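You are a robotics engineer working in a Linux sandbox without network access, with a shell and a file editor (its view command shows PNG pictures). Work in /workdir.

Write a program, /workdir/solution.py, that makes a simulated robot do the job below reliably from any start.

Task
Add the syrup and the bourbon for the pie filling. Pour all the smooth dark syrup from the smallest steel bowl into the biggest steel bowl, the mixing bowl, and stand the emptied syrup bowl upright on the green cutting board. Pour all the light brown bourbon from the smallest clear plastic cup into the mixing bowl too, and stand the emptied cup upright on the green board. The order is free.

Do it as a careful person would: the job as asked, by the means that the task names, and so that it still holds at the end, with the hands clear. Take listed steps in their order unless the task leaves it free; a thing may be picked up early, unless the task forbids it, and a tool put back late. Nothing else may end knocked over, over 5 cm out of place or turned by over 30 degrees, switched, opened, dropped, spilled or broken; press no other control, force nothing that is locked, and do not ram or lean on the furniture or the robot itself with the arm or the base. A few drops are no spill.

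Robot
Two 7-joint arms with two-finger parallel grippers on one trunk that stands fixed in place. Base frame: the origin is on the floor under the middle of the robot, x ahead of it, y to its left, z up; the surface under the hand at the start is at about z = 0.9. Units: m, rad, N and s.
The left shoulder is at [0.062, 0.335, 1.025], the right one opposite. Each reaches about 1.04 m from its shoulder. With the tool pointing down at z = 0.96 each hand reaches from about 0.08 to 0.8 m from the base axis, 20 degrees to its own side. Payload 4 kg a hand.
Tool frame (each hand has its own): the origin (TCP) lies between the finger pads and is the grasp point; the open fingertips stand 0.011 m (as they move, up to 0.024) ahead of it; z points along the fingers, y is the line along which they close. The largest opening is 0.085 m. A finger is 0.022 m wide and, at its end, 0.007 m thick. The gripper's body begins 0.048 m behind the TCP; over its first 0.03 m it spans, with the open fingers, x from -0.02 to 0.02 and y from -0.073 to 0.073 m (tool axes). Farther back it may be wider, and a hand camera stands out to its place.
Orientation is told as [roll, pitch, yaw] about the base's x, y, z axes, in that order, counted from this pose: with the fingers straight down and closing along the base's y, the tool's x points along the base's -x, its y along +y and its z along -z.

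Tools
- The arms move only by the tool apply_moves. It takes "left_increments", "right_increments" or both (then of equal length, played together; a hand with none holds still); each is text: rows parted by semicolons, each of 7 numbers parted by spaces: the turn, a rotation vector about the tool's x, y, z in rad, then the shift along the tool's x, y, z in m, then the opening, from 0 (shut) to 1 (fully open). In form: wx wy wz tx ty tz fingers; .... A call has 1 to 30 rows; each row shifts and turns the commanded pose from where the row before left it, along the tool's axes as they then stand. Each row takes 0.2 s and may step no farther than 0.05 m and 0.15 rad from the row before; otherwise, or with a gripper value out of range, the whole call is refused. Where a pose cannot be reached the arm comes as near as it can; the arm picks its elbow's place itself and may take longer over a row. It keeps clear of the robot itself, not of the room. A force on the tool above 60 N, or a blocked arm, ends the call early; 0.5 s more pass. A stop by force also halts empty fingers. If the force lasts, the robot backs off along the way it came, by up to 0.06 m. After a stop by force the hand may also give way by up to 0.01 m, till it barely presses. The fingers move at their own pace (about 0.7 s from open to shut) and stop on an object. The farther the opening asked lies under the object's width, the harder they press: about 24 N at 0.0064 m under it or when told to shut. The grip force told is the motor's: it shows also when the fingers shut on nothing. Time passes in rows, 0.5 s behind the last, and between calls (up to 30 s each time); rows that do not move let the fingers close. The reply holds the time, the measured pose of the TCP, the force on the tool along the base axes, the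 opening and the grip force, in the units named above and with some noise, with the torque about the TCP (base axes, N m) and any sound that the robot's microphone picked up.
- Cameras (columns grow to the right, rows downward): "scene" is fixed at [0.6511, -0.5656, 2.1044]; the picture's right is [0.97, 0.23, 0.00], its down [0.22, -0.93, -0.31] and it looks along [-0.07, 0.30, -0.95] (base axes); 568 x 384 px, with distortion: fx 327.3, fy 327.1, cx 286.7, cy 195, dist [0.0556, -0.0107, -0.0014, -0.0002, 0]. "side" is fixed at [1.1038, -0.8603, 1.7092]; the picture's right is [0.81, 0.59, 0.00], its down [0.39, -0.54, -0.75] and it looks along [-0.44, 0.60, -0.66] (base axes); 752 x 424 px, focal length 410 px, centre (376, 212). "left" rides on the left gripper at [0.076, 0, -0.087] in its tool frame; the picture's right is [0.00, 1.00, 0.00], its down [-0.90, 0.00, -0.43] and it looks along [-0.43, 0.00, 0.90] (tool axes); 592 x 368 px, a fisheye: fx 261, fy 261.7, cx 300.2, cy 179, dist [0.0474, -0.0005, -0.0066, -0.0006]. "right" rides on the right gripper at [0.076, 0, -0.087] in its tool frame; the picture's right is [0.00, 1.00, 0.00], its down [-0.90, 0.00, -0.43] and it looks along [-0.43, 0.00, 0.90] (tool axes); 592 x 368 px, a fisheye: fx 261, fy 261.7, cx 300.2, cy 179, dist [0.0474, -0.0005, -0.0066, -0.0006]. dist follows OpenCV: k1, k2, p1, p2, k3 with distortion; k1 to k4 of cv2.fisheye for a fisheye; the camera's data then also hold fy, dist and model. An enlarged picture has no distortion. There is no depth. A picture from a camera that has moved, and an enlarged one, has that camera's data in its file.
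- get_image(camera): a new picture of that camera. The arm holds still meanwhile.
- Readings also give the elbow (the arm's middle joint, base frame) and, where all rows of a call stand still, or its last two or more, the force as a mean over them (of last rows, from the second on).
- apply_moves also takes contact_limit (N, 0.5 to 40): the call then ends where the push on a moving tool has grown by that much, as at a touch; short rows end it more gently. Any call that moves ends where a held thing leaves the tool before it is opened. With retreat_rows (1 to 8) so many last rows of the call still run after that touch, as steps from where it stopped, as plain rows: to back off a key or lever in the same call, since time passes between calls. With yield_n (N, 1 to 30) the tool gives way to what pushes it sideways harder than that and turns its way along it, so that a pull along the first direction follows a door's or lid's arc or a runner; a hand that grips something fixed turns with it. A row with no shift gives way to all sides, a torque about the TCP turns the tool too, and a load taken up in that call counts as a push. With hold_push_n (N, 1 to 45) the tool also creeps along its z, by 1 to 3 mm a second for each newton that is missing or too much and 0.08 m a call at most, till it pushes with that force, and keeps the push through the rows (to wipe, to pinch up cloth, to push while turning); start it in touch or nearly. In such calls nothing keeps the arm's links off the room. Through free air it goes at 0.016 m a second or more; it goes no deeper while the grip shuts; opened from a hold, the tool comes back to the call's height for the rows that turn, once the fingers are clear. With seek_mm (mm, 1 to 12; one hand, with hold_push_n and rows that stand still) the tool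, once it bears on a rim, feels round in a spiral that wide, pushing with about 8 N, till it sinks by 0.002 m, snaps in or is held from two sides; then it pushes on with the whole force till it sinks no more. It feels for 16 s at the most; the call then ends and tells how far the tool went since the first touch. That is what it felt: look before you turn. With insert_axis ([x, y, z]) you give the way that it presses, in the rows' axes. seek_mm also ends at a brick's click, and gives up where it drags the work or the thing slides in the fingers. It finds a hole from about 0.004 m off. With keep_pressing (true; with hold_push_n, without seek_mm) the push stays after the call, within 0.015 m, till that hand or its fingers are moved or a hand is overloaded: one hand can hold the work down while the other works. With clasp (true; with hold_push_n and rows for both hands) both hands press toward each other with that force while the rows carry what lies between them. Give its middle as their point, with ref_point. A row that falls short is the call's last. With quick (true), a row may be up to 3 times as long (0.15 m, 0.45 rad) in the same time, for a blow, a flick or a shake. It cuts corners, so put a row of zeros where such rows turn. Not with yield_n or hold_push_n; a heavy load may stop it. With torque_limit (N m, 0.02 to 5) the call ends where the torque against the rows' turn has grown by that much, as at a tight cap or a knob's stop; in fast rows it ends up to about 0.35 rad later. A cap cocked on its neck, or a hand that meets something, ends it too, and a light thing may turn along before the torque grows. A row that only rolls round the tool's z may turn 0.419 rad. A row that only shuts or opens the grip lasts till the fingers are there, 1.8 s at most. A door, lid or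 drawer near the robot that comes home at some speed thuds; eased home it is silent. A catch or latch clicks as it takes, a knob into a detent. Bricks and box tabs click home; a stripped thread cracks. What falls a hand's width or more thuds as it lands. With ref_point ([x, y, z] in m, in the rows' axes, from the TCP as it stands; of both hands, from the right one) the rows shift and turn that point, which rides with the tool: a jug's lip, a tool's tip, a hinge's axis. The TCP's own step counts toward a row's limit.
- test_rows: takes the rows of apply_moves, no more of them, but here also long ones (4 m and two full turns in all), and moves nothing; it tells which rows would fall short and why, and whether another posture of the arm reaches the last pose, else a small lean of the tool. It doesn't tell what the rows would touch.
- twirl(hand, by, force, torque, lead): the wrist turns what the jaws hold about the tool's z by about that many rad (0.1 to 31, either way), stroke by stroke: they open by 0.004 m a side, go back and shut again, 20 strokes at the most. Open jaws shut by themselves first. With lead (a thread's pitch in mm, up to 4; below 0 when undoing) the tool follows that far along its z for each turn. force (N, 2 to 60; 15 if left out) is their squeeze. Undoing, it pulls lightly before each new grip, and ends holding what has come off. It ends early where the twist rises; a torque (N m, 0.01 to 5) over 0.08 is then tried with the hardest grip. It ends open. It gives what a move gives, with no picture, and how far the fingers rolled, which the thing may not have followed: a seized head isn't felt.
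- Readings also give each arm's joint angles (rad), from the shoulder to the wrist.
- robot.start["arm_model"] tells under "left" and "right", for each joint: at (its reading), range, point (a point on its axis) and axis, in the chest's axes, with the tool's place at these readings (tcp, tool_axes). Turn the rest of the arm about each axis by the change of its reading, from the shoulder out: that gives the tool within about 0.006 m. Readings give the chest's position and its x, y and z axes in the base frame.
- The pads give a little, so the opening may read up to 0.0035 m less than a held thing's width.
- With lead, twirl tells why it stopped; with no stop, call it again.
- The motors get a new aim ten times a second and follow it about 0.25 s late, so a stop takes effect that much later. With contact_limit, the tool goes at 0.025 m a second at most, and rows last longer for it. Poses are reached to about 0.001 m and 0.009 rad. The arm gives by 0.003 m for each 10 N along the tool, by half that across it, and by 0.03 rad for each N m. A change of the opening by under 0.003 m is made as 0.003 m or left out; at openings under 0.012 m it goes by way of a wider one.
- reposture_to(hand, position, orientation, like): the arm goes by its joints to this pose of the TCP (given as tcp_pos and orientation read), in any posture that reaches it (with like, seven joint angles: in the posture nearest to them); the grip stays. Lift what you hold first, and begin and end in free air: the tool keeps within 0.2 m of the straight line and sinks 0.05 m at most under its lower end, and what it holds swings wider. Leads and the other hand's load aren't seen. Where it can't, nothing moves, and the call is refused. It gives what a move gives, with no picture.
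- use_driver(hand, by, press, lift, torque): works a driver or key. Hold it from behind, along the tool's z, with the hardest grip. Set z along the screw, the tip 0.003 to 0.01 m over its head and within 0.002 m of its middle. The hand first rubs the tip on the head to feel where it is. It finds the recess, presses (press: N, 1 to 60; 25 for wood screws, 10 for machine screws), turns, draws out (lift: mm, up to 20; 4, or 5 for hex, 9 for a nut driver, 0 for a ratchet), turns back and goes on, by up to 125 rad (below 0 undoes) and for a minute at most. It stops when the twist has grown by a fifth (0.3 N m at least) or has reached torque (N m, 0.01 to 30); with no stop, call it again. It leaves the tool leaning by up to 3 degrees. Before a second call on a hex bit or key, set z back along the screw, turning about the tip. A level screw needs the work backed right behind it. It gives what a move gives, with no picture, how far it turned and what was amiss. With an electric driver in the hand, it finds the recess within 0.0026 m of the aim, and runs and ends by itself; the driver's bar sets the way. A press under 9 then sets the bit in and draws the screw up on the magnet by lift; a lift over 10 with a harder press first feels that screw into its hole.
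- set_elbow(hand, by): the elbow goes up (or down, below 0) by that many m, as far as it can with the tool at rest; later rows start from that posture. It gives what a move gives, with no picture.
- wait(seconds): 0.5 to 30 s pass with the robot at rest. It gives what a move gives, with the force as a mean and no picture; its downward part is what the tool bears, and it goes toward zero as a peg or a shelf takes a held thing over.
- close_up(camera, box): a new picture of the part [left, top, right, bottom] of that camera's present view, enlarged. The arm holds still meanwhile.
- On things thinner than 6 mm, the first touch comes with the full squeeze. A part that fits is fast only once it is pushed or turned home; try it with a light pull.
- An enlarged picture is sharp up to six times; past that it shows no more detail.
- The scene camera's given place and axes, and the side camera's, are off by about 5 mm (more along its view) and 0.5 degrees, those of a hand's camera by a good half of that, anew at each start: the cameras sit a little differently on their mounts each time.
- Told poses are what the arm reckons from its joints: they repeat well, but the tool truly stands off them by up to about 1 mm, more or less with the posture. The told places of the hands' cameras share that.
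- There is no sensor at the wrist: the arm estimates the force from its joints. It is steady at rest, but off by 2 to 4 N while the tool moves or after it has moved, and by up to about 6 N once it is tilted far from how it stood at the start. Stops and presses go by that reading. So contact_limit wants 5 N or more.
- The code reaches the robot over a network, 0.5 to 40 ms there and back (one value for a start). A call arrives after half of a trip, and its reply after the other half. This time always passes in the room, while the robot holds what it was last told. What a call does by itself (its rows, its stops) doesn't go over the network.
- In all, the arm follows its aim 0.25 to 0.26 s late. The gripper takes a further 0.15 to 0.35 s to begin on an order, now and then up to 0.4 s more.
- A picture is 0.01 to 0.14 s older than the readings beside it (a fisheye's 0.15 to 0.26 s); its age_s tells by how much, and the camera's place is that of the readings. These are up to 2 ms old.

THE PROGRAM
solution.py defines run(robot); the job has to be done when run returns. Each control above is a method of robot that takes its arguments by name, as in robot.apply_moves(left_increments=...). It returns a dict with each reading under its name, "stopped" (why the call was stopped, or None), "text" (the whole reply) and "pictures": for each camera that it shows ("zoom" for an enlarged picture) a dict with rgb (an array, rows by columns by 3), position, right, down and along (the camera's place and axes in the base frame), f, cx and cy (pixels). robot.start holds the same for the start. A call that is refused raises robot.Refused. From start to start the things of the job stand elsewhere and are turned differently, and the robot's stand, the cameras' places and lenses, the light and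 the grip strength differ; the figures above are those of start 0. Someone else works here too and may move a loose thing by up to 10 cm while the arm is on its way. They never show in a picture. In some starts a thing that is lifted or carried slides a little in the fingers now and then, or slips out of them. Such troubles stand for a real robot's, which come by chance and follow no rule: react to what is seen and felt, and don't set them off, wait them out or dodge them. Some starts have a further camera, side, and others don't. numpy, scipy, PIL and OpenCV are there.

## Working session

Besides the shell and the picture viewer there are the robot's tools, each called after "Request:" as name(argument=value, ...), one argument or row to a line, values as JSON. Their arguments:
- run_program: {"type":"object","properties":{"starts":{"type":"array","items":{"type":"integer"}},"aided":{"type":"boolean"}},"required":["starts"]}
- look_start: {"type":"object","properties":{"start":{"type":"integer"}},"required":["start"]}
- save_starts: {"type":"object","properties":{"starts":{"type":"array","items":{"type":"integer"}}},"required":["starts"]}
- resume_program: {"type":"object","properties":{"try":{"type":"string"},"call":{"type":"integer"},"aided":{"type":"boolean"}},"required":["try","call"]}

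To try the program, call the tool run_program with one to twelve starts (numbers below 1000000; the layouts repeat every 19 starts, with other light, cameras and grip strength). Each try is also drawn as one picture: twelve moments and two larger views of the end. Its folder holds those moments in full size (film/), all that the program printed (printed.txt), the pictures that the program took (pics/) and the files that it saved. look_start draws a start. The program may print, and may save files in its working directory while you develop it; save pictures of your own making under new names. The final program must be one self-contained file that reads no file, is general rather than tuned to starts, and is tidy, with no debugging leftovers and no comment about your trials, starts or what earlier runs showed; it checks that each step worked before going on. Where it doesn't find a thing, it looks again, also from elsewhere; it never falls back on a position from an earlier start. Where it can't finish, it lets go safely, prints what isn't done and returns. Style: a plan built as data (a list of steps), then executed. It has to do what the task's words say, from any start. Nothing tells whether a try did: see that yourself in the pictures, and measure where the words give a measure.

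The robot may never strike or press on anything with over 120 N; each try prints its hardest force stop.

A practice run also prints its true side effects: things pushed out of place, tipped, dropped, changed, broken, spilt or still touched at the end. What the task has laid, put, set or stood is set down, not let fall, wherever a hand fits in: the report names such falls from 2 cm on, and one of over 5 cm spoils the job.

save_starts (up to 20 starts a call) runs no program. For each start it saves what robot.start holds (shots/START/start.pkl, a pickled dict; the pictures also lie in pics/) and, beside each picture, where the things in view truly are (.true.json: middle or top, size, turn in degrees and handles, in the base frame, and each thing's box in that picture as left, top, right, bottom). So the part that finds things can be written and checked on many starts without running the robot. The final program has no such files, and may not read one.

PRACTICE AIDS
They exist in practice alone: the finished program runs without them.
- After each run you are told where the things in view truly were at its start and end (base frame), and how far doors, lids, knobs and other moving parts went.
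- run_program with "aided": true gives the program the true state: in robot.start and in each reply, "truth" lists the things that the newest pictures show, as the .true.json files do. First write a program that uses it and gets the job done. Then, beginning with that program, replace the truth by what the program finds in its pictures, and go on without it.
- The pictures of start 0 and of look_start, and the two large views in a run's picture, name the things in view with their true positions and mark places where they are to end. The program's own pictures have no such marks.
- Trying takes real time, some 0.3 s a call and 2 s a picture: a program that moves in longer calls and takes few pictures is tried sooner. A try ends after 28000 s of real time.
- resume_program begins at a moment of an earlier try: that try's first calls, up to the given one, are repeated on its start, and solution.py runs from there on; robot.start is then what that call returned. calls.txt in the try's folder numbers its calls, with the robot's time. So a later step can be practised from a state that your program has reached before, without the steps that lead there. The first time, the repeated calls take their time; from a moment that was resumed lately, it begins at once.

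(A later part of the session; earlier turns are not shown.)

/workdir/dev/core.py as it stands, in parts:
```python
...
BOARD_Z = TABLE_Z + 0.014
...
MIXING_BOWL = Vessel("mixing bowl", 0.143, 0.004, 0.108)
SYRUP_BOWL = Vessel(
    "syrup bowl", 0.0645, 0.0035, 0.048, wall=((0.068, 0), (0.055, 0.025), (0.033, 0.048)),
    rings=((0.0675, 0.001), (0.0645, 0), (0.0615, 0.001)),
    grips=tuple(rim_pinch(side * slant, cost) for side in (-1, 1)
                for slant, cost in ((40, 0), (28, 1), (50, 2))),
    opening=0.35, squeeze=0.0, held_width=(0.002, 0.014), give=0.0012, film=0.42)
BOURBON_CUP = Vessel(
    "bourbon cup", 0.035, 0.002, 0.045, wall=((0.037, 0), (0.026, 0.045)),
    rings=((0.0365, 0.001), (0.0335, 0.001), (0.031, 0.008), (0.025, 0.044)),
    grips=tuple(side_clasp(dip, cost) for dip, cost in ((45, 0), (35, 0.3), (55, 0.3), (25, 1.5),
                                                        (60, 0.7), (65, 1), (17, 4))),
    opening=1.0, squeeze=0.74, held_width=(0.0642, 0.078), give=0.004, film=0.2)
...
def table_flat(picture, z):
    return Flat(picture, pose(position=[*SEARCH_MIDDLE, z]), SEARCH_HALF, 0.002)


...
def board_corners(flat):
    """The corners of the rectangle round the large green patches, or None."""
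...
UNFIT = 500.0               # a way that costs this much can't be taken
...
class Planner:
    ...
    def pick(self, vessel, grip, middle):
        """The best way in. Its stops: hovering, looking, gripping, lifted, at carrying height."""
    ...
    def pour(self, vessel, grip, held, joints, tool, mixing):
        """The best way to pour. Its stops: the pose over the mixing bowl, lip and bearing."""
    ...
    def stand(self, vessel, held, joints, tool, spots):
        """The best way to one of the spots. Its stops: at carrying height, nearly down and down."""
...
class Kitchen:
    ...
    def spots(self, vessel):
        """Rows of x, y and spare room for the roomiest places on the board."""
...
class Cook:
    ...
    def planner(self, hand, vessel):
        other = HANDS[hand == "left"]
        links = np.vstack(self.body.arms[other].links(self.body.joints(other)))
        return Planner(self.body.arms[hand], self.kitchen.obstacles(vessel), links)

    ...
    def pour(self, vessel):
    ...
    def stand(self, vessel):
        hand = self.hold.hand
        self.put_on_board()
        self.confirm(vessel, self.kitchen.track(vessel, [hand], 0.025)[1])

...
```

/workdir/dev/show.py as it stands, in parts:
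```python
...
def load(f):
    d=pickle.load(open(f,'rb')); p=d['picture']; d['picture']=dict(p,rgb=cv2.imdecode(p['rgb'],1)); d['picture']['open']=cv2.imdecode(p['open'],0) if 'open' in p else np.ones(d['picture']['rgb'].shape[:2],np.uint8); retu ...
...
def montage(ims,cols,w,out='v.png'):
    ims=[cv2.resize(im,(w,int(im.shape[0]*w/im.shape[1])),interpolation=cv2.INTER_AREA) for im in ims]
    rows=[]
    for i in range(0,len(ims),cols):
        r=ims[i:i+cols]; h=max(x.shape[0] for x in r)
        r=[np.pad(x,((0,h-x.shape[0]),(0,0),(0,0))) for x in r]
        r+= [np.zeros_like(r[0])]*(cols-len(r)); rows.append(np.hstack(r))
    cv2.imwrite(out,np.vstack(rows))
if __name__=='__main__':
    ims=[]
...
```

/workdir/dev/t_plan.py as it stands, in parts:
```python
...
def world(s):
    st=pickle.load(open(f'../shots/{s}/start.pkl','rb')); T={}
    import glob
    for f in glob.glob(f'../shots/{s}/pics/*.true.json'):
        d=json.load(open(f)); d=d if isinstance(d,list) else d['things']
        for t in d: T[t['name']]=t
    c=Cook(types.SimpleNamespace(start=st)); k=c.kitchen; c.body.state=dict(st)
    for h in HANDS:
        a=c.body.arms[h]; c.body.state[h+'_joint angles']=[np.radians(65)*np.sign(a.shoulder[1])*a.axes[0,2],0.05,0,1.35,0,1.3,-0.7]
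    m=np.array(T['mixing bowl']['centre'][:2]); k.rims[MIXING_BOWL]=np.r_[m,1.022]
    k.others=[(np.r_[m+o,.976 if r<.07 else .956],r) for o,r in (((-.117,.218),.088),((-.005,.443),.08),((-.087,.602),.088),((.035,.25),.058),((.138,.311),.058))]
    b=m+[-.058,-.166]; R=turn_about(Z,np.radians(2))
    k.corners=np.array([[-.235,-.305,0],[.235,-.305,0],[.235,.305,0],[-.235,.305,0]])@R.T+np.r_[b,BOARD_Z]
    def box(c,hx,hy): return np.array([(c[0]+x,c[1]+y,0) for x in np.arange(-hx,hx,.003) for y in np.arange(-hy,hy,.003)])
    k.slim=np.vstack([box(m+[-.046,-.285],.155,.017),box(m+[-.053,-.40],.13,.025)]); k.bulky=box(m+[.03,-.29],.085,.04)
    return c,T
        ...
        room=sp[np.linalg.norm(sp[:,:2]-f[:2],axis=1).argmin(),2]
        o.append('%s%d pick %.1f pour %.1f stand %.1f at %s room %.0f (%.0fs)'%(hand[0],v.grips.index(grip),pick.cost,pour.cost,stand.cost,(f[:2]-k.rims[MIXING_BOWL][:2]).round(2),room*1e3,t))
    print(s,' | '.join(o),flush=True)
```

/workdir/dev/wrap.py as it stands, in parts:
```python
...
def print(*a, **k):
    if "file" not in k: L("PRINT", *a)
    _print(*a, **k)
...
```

```bash
cd /workdir && cut -c1-170 runs/035_start3017/calls.txt | sed -n 100,240p | paste - - - ; ls runs/035_start3017/pics/*.png | xargs -n1 basename | tr '\n' ' '; cat runs/035_start3017/pics/002_zoom.json
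```

```text
100 183.9 s apply_moves	101 184.0 s close_up	102 185.2 s apply_moves
103 188.8 s apply_moves	104 189.9 s apply_moves	105 190.9 s wait
106 193.5 s apply_moves	107 193.5 s close_up	108 195.8 s apply_moves
109 202.1 s reposture_to	110 202.1 s get_image	111 202.2 s close_up
112 202.4 s close_up	113 203.9 s wait	114 203.9 s get_image
115 204.1 s close_up	116 204.2 s get_image	117 205.5 s close_up
118 205.6 s get_image	119 206.8 s close_up	120 206.9 s get_image
121 206.9 s close_up	122 207.1 s get_image	123 217.2 s reposture_to
124 217.9 s apply_moves	125 218.9 s wait	126 218.9 s get_image
127 220.1 s close_up	128 222.9 s apply_moves	129 222.9 s close_up
130 223.9 s apply_moves	131 227.9 s apply_moves	132 227.9 s close_up
133 229.4 s wait	134 231.9 s apply_moves	135 234.3 s apply_moves
136 240.6 s reposture_to	137 240.6 s get_image	138 240.8 s close_up
139 240.8 s get_image	140 242.1 s close_up	141 242.2 s get_image
142 243.5 s close_up	143 243.6 s get_image	144 243.6 s close_up
145 243.8 s get_image	146 254.1 s reposture_to	147 254.8 s apply_moves
148 255.8 s wait	149 255.8 s get_image	150 257.1 s close_up
151 259.7 s apply_moves	152 259.7 s close_up	153 260.7 s apply_moves
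154 265.0 s apply_moves	155 266.5 s wait	156 269.1 s apply_moves
157 271.2 s apply_moves	158 278.4 s reposture_to	159 279.6 s reposture_to
160 279.6 s get_image	161 279.8 s close_up	162 279.9 s get_image
163 281.2 s close_up	164 281.3 s get_image	165 282.6 s close_up
166 283.9 s reposture_to	167 283.9 s get_image	168 284.0 s close_up
169 284.2 s get_image	170 293.9 s reposture_to	171 294.7 s apply_moves
172 295.7 s wait	173 295.7 s get_image	174 296.9 s close_up
175 299.5 s apply_moves	176 299.5 s close_up	177 300.5 s apply_moves
178 304.4 s apply_moves	179 304.4 s close_up	180 306.0 s wait
181 308.5 s apply_moves	182 310.6 s apply_moves	183 317.5 s reposture_to
184 317.5 s get_image	185 317.7 s close_up	186 317.8 s get_image
187 319.0 s close_up	188 319.1 s get_image	189 320.3 s close_up
190 320.3 s get_image	191 320.4 s close_up	192 320.6 s get_image
193 332.4 s reposture_to	194 333.9 s apply_moves	195 334.9 s wait
196 335.0 s get_image	197 336.2 s close_up	198 339.0 s apply_moves
199 339.0 s close_up	200 340.0 s apply_moves	201 344.3 s apply_moves
202 345.8 s wait	203 348.3 s apply_moves	204 350.4 s apply_moves
205 357.2 s reposture_to	206 357.3 s get_image	207 357.5 s close_up
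208 357.6 s get_image	209 358.9 s close_up	210 359.0 s get_image
211 360.2 s close_up	212 360.2 s get_image	213 360.4 s close_up
214 360.6 s get_image	215 369.6 s reposture_to	216 370.3 s apply_moves
217 371.3 s wait	218 371.3 s get_image	219 372.6 s close_up
220 375.4 s apply_moves	221 375.4 s close_up	222 376.4 s apply_moves
223 380.3 s apply_moves	224 380.3 s close_up	225 381.5 s apply_moves
226 382.5 s wait	227 384.5 s apply_moves	228 385.5 s wait
229 387.0 s wait	230 389.5 s apply_moves	231 391.9 s apply_moves
232 399.4 s reposture_to	233 399.4 s get_image	234 399.5 s close_up
235 399.7 s close_up		
000_left.png 000_right.png 000_scene.png 000_side.png 001_scene.png 002_zoom.png 003_zoom.png 004_zoom.png 005_zoom.png 010_scene.png 011_zoom.png 012_scene.png 013_zoom.png 014_scene.png 015_zoom.png 016_scene.png 017_zoom.png 018_scene.png 019_zoom.png 020_scene.png 025_scene.png 026_zoom.png 028_zoom.png 032_zoom.png 038_zoom.png 039_zoom.png 043_zoom.png 044_zoom.png 050_zoom.png 053_zoom.png 054_zoom.png 055_zoom.png 058_zoom.png 059_zoom.png 061_zoom.png 068_zoom.png 073_scene.png 074_zoom.png 075_scene.png 076_zoom.png 077_scene.png 078_zoom.png 079_scene.png 080_zoom.png 081_scene.png 086_scene.png 087_zoom.png 089_zoom.png 093_zoom.png 099_zoom.png 100_zoom.png 103_zoom.png 104_zoom.png 110_zoom.png 113_zoom.png 114_zoom.png 115_zoom.png 117_zoom.png 118_zoom.png 120_zoom.png 127_zoom.png 131_scene.png 132_zoom.png 133_zoom.png 135_scene.png 136_zoom.png 137_scene.png 138_zoom.png 139_scene.png 140_zoom.png 141_scene.png 142_zoom.png 143_scene.png 148_scene.png 149_zoom.png 151_zoom.png 154_zoom.png 160_scene.png 161_zoom.png 162_scene.png 163_zoom.png 164_scene.png 165_zoom.png 166_scene.png 167_zoom.png 168_scene.png 172_scene.png 173_zoom.png 175_zoom.png 184_scene.png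 185_zoom.png 186_scene.png 187_zoom.png 188_scene.png 189_zoom.png 191_scene.png 192_zoom.png 193_scene.png 197_scene.png 198_zoom.png 200_zoom.png 203_zoom.png 209_scene.png 210_zoom.png 211_scene.png 212_zoom.png 213_scene.png 214_zoom.png 215_scene.png 216_zoom.png 217_scene.png 221_scene.png 222_zoom.png 224_zoom.png 232_scene.png 233_zoom.png 234_scene.png 235_zoom.png 236_scene.png 237_zoom.png 238_scene.png 239_zoom.png 240_scene.png 244_scene.png 245_zoom.png 247_zoom.png 250_zoom.png 260_scene.png 261_zoom.png 262_zoom.png {"position": [0.5182, -0.6147, 2.1528], "right": [0.9984, -0.056, 0.0], "down": [-0.0526, -0.9386, -0.341], "along": [0.0191, 0.3405, -0.9401], "f": 1315.7, "cx": 363.2, "cy": 93.5, "age_s": 0.131}
```

```bash
cd /workdir/dev && cat > t_3017.py <<'E'
import json,sys,glob
from show import *
def loadpic(f):
    d=json.load(open(f.replace('.png','.json'))); d={k:(np.array(v) if isinstance(v,list) else v) for k,v in d.items()}
    d['rgb']=cv2.imread(f)[...,::-1].copy(); d['open']=np.ones(d['rgb'].shape[:2],np.uint8); return d
if __name__=='__main__':
    R='../runs/035_start3017/pics/'
    ims=[]
    for n in ('010','079','131','139','260'):
        p=loadpic(R+n+'_scene.png'); c=board_corners(table_flat(p,BOARD_Z))
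        s=c[[1,3],:2]-c[0,:2]
        print(n,c[:,:2].round(3).tolist(),np.linalg.norm(s,axis=1).round(3),np.degrees(np.arctan2(s[:,1],s[:,0])).round(1))
    for n in ('011','132','133','149','151','154','173','175','198','200','203','222','224','245','247','250'):
        im=cv2.imread(R+n+'_zoom.png'); cv2.putText(im,n,(5,30),0,1,(0,255,255),2); ims.append(im)
    montage(ims,4,330)
E
python t_3017.py; cat ../shots/0/pics/000_scene.true.json | python -c "
import json,sys
for t in json.load(sys.stdin)['things']:
    if 'board' in t['name'] or 'mat' in t['name']: print(t)"
```

```text
010 [[0.159, -0.167], [0.191, -0.774], [0.658, -0.749], [0.626, -0.142]] [0.608 0.467] [-87.   3.]
079 [[0.166, -0.246], [0.191, -0.772], [0.657, -0.75], [0.632, -0.224]] [0.527 0.466] [-87.3   2.7]
131 [[0.166, -0.25], [0.192, -0.774], [0.657, -0.751], [0.631, -0.227]] [0.524 0.466] [-87.2   2.8]
139 [[0.166, -0.246], [0.192, -0.772], [0.657, -0.75], [0.631, -0.223]] [0.527 0.466] [-87.2   2.8]
260 [[0.162, -0.169], [0.191, -0.774], [0.657, -0.751], [0.627, -0.146]] [0.606 0.466] [-87.2   2.8]
{'name': 'green cutting board', 'top': [0.467, -0.414, 0.914], 'size': [0.56, 0.42], 'yaw': 90.0}
```

View /workdir/dev/v.png

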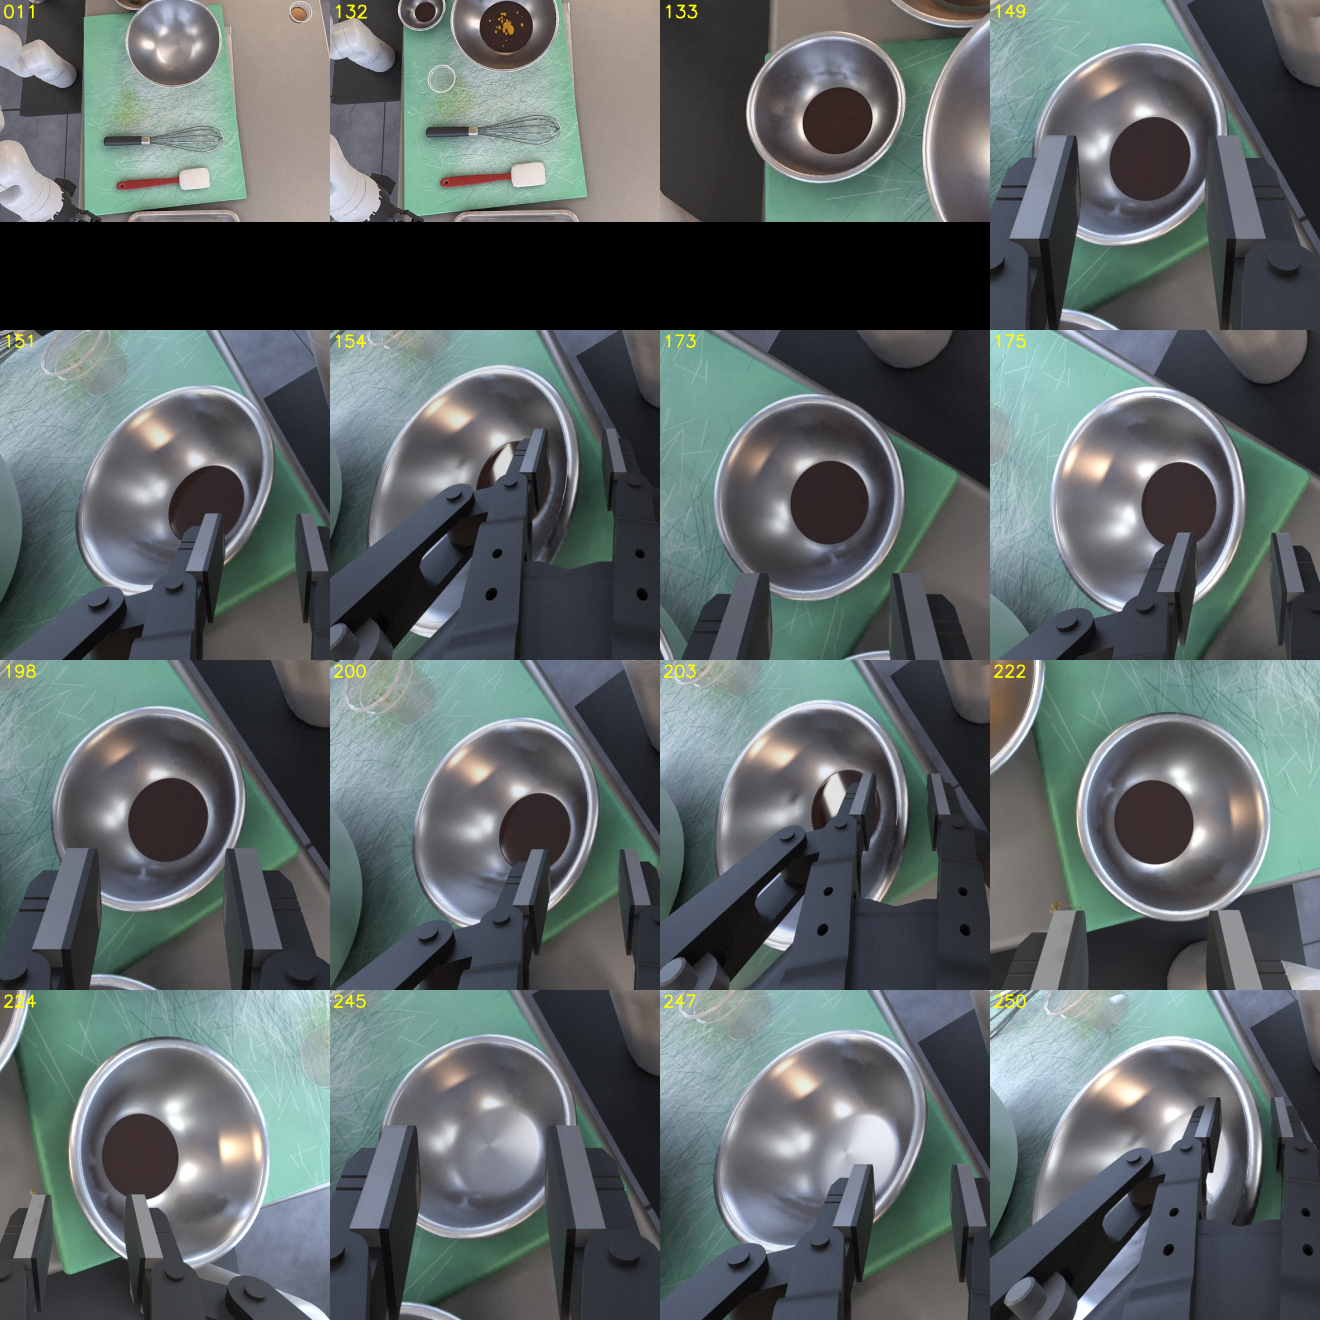

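```bash
cd /workdir/dev && cat t_why.py; grep -h "truly\|portion" ../runs/*start12/printed.txt 2>/dev/null | head -3; ls -d ../runs/*_start12 ../runs/*_start107 ../runs/*_start2007 2>/dev/null; for d in ../runs/*_start12; do echo $d; grep -h "grip \|way stand" $d/log.txt 2>/dev/null; done
```

```text
from t_plan import *
import inspect,re,textwrap
src=textwrap.dedent(inspect.getsource(Planner.weigh)).replace("return cost + UNFIT","LAST.append(dict(cost=cost,miss=miss.max(axis=1),room=room,arm=arm_room,apart=between_arms,jr=joint_room.min(axis=1),jw=joint_room.argmin(axis=1),spare=spare_reach,unfit=unfit)); return cost + UNFIT")
core.LAST=LAST=[]; exec(src,core.__dict__); Planner.weigh=core.weigh
def rows(d,idx,lab=None):
    for i in idx: print('   ',lab[i] if lab is not None else i,' '.join('%s %.3f'%(k,v[i]) for k,v in d.items()))
if __name__=='__main__':
    c,T=world(3); k=c.kitchen; v=BOURBON_CUP
    k.rims[BOURBON_CUP]=np.r_[T['portion cup']['centre'][:2],.945]; k.rims[SYRUP_BOWL]=np.r_[k.rims[MIXING_BOWL][:2]+[-.18,-.16],.962]
    for hand,gi in (('left',4),('right',4),('right',3),('right',5)):
        P=c.planner(hand,v); g=v.grips[gi]; LAST.clear()
        w=P.pick(v,g,k.rims[v]); print(hand,gi)
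        idx=np.argsort(LAST[0]['cost']+LAST[1]['cost'])[:5]; rows(LAST[0],idx); print(); rows(LAST[1],idx)
        if hand=='left':
            po=P.pour(v,g,np.linalg.inv(g.tool),w.last_joints,w.stops[-1],k.rims[MIXING_BOWL]); print('pour',len(LAST[2]['cost'])); rows(LAST[2],np.argsort(LAST[2]['cost'])[:8])
../runs/007_start12
../runs/024_start107
../runs/026_start2007
../runs/027_start2007
../runs/028_start2007
../runs/029_start2007
../runs/033_start12
../runs/007_start12
  22.0 grip syrup bowl left 0 cost 0.2 [ 0.66 -0.24 -0.71] [-0.34, 0.33, -0.45, 1.39, -0.13, 0.71, 0.95]
  85.3 way stand cost 3.6 q [0.3, 0.43, -1.0, 1.4, -0.05, 0.83, 1.16] [ 0.269 -0.278  0.968] [-0.1  -0.69 -0.72]
 107.9 grip bourbon cup right 1 cost 0.5 [ 0.81  0.14 -0.57] [0.12, 0.73, -0.11, 0.82, 0.11, 0.64, -0.05]
 163.1 way stand cost 15.3 q [-1.24, 0.96, -2.08, 1.84, 0.04, 1.25, 1.02] [ 0.276 -0.125  0.949] [-0.21  0.79 -0.57]
../runs/033_start12
  21.4 grip syrup bowl left 0 cost 0.2 [ 0.65 -0.24 -0.72] [-0.31, 0.35, -0.42, 1.34, -0.12, 0.74, 0.89]
  80.7 grip syrup bowl left 3 cost 0.1 [ 0.69 -0.05 -0.72] [-0.16, 0.32, -0.15, 1.35, -0.05, 0.71, -0.37]
 123.7 way stand cost 0.5 q [1.32, 0.18, 0.03, 1.54, 0.34, 0.72, -1.01] [ 0.33  -0.288  0.956] [ 0.39 -0.57 -0.72]
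 152.1 grip syrup bowl left 1 cost 1.6 [-0.19 -0.52 -0.83] [0.57, 0.51, -0.67, 1.06, -0.11, 1.25, 1.48]
 217.9 way stand cost 0.7 q [0.42, 0.46, -0.74, 1.16, -0.18, 1.28, 1.63] [ 0.266 -0.24   0.956] [-0.23 -0.51 -0.83]
 248.6 grip bourbon cup right 1 cost 5.0 [ 0.81  0.14 -0.57] [0.12, 0.74, -0.11, 0.8, 0.11, 0.65, -0.04]
 307.2 grip bourbon cup right 1 cost 5.3 [ 0.81  0.14 -0.57] [0.12, 0.74, -0.11, 0.79, 0.11, 0.65, -0.04]
 352.6 way stand cost 17.2 q [-1.79, 0.88, -1.56, 1.33, -0.08, 1.94, 1.66] [ 0.285 -0.405  0.949] [ 0.05  0.82 -0.57]
 380.7 grip bourbon cup left 4 cost 2.7 [ 0.01 -0.5  -0.87] [1.04, 0.59, -0.31, 0.8, 0.02, 1.27, 0.31]
 446.9 way stand cost 0.3 q [1.29, 0.03, 0.02, 1.56, 0.23, 1.07, -0.47] [ 0.302 -0.146  0.949] [ 0.33 -0.38 -0.87]
```

```bash
cd /workdir/dev && cat > t_3014.py <<'E'
from t_3017 import *
from t_plan import world
R='../runs/035_start3014/pics/'
c,T=world(12); k=c.kitchen; v=BOURBON_CUP
print({n:t.get('centre') for n,t in T.items() if n in('syrup bowl','portion cup','mixing bowl')})
k.rims[BOURBON_CUP]=np.r_[T['portion cup']['centre'][:2],.945]
for sb in (None,(.292,-.324),(.33,-.36),(.287,-.138)):
    k.rims.pop(SYRUP_BOWL,None)
    if sb: k.rims[SYRUP_BOWL]=np.r_[sb,.962]
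    print('bowl',sb)
    for hand in ('right',):
        P=c.planner(hand,v); sp=k.spots(v)
        for gi,g in enumerate(v.grips):
            w=P.pick(v,g,k.rims[v])
            if w.cost>=UNFIT: continue
            held=np.linalg.inv(g.tool); pour=P.pour(v,g,held,w.last_joints,w.stops[-1],k.rims[MIXING_BOWL]); st=P.stand(v,held,pour.last_joints,pour.stops[0],sp)
            print('  ',hand,gi,'pick %.1f pour %.1f stand %.1f'%(w.cost,pour.cost,st.cost),(st.stops[-1]@held)[:2,3].round(3),st.stops[-1][:3,2].round(2))
ims=[]
for n in ('012','020','081','088','090','094'):
    im=cv2.imread(R+n+'_zoom.png'); cv2.putText(im,n,(5,30),0,1,(0,255,255),2); ims.append(im)
montage(ims,3,420)
E
python t_3014.py
```

```text
{'syrup bowl': [0.834, 0.28, 0.924], 'mixing bowl': [0.525, -0.198, 0.969], 'portion cup': [0.997, -0.172, 0.923]}
bowl None
   right 1 pick 5.4 pour 3.4 stand 0.6 [ 0.32 -0.32] [ 0.17  0.8  -0.57]
   right 3 pick 4.9 pour 3.2 stand 0.9 [ 0.3   -0.336] [ 0.24  0.87 -0.42]
   right 6 pick 11.8 pour 3.1 stand 4.6 [ 0.296 -0.312] [ 0.16  0.94 -0.29]
bowl (0.292, -0.324)
   right 1 pick 5.4 pour 3.4 stand 8.4 [ 0.292 -0.548] [ 0.78  0.24 -0.57]
   right 3 pick 4.9 pour 3.2 stand 8.3 [ 0.292 -0.548] [ 0.87  0.27 -0.42]
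   right 6 pick 11.8 pour 3.1 stand 9.8 [ 0.292 -0.548] [ 0.91  0.28 -0.29]
bowl (0.33, -0.36)
   right 1 pick 5.4 pour 3.4 stand 8.4 [ 0.292 -0.548] [ 0.78  0.24 -0.57]
   right 3 pick 4.9 pour 3.2 stand 8.3 [ 0.292 -0.548] [ 0.87  0.27 -0.42]
   right 6 pick 11.8 pour 3.1 stand 9.8 [ 0.292 -0.548] [ 0.91  0.28 -0.29]
bowl (0.287, -0.138)
   right 1 pick 5.4 pour 3.4 stand 0.6 [ 0.32 -0.32] [ 0.17  0.8  -0.57]
   right 3 pick 4.9 pour 3.2 stand 0.8 [ 0.3   -0.276] [ 0.02  0.91 -0.42]
   right 6 pick 11.8 pour 3.1 stand 4.6 [ 0.296 -0.312] [ 0.16  0.94 -0.29]
```

View /workdir/dev/v.png

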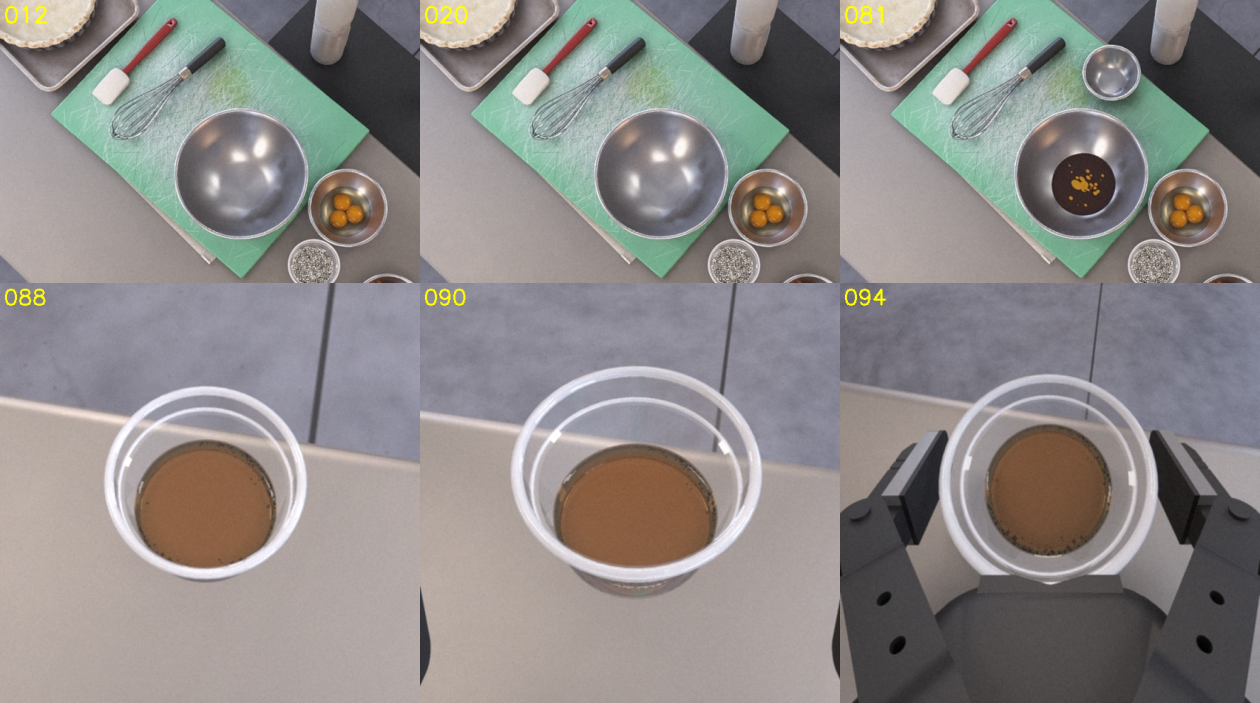

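```bash
cd /workdir && nproc && free -g | head -2 && cp -r dev dev_bak6 && ls runs/*/d_*_board.pkl | wc -l && ls runs/*/d_*_board.pkl | cut -d/ -f2 | sort -u | tr '\n' ' '; echo; cat dev/t_moved.py; python - <<'E'
import json,glob
for s in range(19):
    T={}
    for f in glob.glob(f'/workdir/shots/{s}/pics/*.true.json'):
        for t in json.load(open(f))['things']: T[t['name']]=t
    m=T['mixing bowl']['centre']
    r=lambda n:[round(T[n]['centre'][i]-m[i],3) for i in (0,1)]
    print(s,m[:2],'bowl',T['syrup bowl']['centre'][:2],r('syrup bowl'),'cup',T['portion cup']['centre'][:2],r('portion cup'),T.get('cutting board',{}).get('size'))
E
```

```text
2
               total        used        free      shared  buff/cache   available
Mem:               3           0           3           0           0           3
535
006_start0 007_start1 007_start11 007_start12 007_start16 007_start4 007_start7 010_start10 010_start13 010_start14 010_start15 010_start17 010_start18 010_start2 010_start3 010_start5 010_start6 010_start8 010_start9 018_start13 018_start14 018_start15 018_start16 018_start3 018_start7 019_start19 019_start20 019_start21 019_start23 019_start25 019_start27 019_start29 019_start30 019_start31 019_start32 019_start34 019_start36 021_start22 021_start24 021_start26 021_start28 021_start29 021_start30 021_start33 021_start35 021_start37 021_start41 022_start38 022_start39 022_start43 022_start44 022_start48 022_start49 022_start50 022_start52 022_start55 022_start60 023_start43 023_start50 023_start54 023_start61 033_start10 033_start12 033_start16 033_start2 
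from t_plan import *
rng=np.random.default_rng(int(sys.argv[1]))
for s in map(int,sys.argv[1:]):
  for v,n in ((SYRUP_BOWL,'syrup bowl'),(BOURBON_CUP,'portion cup')):
    o=[]
    while len(o)<4:
        c,T=world(s); k=c.kitchen; m=k.rims[MIXING_BOWL]
        k.rims[BOURBON_CUP]=np.r_[T['portion cup']['centre'][:2],.945]; k.rims[SYRUP_BOWL]=np.r_[T['syrup bowl']['centre'][:2],.948]
        if v is BOURBON_CUP: k.rims[SYRUP_BOWL]=np.r_[m[:2]+[-.19,-.16],.962]
        a=rng.uniform(0,6.28); p=k.rims[v]+rng.uniform(.05,.1)*np.array([np.cos(a),np.sin(a),0]); k.rims[v]=p
        gap=k.obstacles(v).distance(np.r_[p[:2],0.9])-v.radius
        if gap<0.015 or p[0]>m[0]+0.48 or inside(k.corners,p,-0.04): continue
        try: h,g,w=c.choose_grip(v); 
        except Trouble: o.append('FAIL(%.2f %.2f gap %.0f)'%(p[0],p[1],gap*1e3)); continue
        P=c.planner(h,v); held=np.linalg.inv(g.tool); po=P.pour(v,g,held,w.last_joints,w.stops[-1],m); st=P.stand(v,held,po.last_joints,po.stops[0],k.spots(v))
        o.append('%.0f/%.0f/%.0f'%(w.cost,po.cost,st.cost))
    print(s,v.name,*o,flush=True)
0 [0.525, -0.248] bowl [0.793, 0.238] [0.268, 0.486] cup [0.855, 0.101] [0.33, 0.349] None
1 [0.525, -0.248] bowl [0.895, 0.205] [0.37, 0.453] cup [0.816, 0.02] [0.291, 0.268] None
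2 [0.475, -0.248] bowl [0.746, 0.35] [0.271, 0.598] cup [0.869, 0.031] [0.394, 0.279] [0.61, 0.47, 0.013]
3 [0.525, -0.248] bowl [0.738, 0.374] [0.213, 0.622] cup [0.796, 0.032] [0.271, 0.28] None
4 [0.475, -0.298] bowl [0.796, 0.112] [0.321, 0.41] cup [0.931, -0.287] [0.456, 0.011] [0.61, 0.47, 0.013]
5 [0.525, -0.198] bowl [0.846, 0.273] [0.321, 0.471] cup [0.916, -0.227] [0.391, -0.029] [0.61, 0.47, 0.013]
6 [0.525, -0.198] bowl [0.816, 0.346] [0.291, 0.544] cup [0.926, 0.146] [0.401, 0.344] [0.61, 0.47, 0.013]
7 [0.525, -0.248] bowl [0.935, 0.241] [0.41, 0.489] cup [0.783, -0.246] [0.258, 0.002] [0.61, 0.47, 0.013]
8 [0.525, -0.298] bowl [0.808, 0.216] [0.283, 0.514] cup [0.783, -0.082] [0.258, 0.216] None
9 [0.475, -0.298] bowl [0.717, 0.318] [0.242, 0.616] cup [0.785, -0.081] [0.31, 0.217] [0.61, 0.47, 0.013]
10 [0.525, -0.248] bowl [0.756, 0.299] [0.231, 0.547] cup [0.957, -0.044] [0.432, 0.204] [0.61, 0.47, 0.013]
11 [0.525, -0.298] bowl [0.738, 0.265] [0.213, 0.563] cup [0.939, -0.098] [0.414, 0.2] None
12 [0.525, -0.198] bowl [0.834, 0.28] [0.309, 0.478] cup [0.997, -0.172] [0.472, 0.026] [0.61, 0.47, 0.013]
13 [0.525, -0.298] bowl [0.874, 0.175] [0.349, 0.473] cup [0.855, -0.253] [0.33, 0.045] None
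14 [0.475, -0.248] bowl [0.881, 0.215] [0.406, 0.463] cup [0.853, 0.047] [0.378, 0.295] None
15 [0.475, -0.298] bowl [0.834, 0.293] [0.359, 0.591] cup [0.899, -0.206] [0.424, 0.092] None
16 [0.575, -0.298] bowl [0.801, 0.197] [0.226, 0.495] cup [0.98, -0.231] [0.405, 0.067] None
17 [0.475, -0.298] bowl [0.83, 0.231] [0.355, 0.529] cup [0.932, -0.086] [0.457, 0.212] None
18 [0.525, -0.248] bowl [0.91, 0.201] [0.385, 0.449] cup [0.869, -0.336] [0.344, -0.088] [0.61, 0.47, 0.013]
```

```bash
cd /workdir/dev && python - <<'E'
import re
p='p5_job.py'; s=open(p).read()
print([f for f in ('p4_body.py','p5_job.py') if 'def find_board' in open(f).read()])
E
grep -n "def spots\|def find_board\|def stand\|spots(" p*.py; python - <<'E'
import pickle,glob
for f in sorted(glob.glob('/workdir/runs/021_start24/d_*_board.pkl')):
    d=pickle.load(open(f,'rb')); print(f[-20:],len(d['slim']),len(d['bulky']),len(d['others']),list(d['rims']),d['others'][:1])
E
```

```text
['p4_body.py']
p3_planning.py:272:    def stand(self, vessel, held, joints, tool, spots):
p4_body.py:263:    def find_board(self):
p4_body.py:296:    def spots(self, vessel):
p5_job.py:136:            way = planner.stand(vessel, hold.held, joints, body.tool(hand), kitchen.spots(vessel))
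p5_job.py:209:        spots, best, least = self.kitchen.spots(vessel), None, np.inf
p5_job.py:303:    def stand(self, vessel):
rt24/d_009_board.pkl 6268 3103 0 ['mixing bowl'] []
rt24/d_017_board.pkl 6291 3128 0 ['mixing bowl', 'syrup bowl', 'bourbon cup'] []
rt24/d_046_board.pkl 6093 2996 5 ['mixing bowl', 'bourbon cup'] [(array([0.41 , 0.02 , 0.956]), np.float64(0.088))]
rt24/d_049_board.pkl 6054 2989 5 ['mixing bowl', 'bourbon cup'] [(array([0.41 , 0.02 , 0.956]), np.float64(0.088))]
rt24/d_067_board.pkl 6209 3098 5 ['mixing bowl', 'syrup bowl', 'bourbon cup'] [(array([0.41 , 0.02 , 0.956]), np.float64(0.088))]
rt24/d_096_board.pkl 6087 3025 5 ['mixing bowl', 'syrup bowl'] [(array([0.41 , 0.02 , 0.956]), np.float64(0.088))]
rt24/d_099_board.pkl 6525 3187 5 ['mixing bowl', 'syrup bowl'] [(array([0.41 , 0.02 , 0.956]), np.float64(0.088))]
rt24/d_102_board.pkl 6024 2885 5 ['mixing bowl', 'syrup bowl'] [(array([0.41 , 0.02 , 0.956]), np.float64(0.088))]
rt24/d_114_board.pkl 6092 3043 5 ['mixing bowl', 'syrup bowl', 'bourbon cup'] [(array([0.41 , 0.02 , 0.956]), np.float64(0.088))]
rt24/d_117_board.pkl 5981 2914 5 ['mixing bowl', 'syrup bowl', 'bourbon cup'] [(array([0.41 , 0.02 , 0.956]), np.float64(0.088))]
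```

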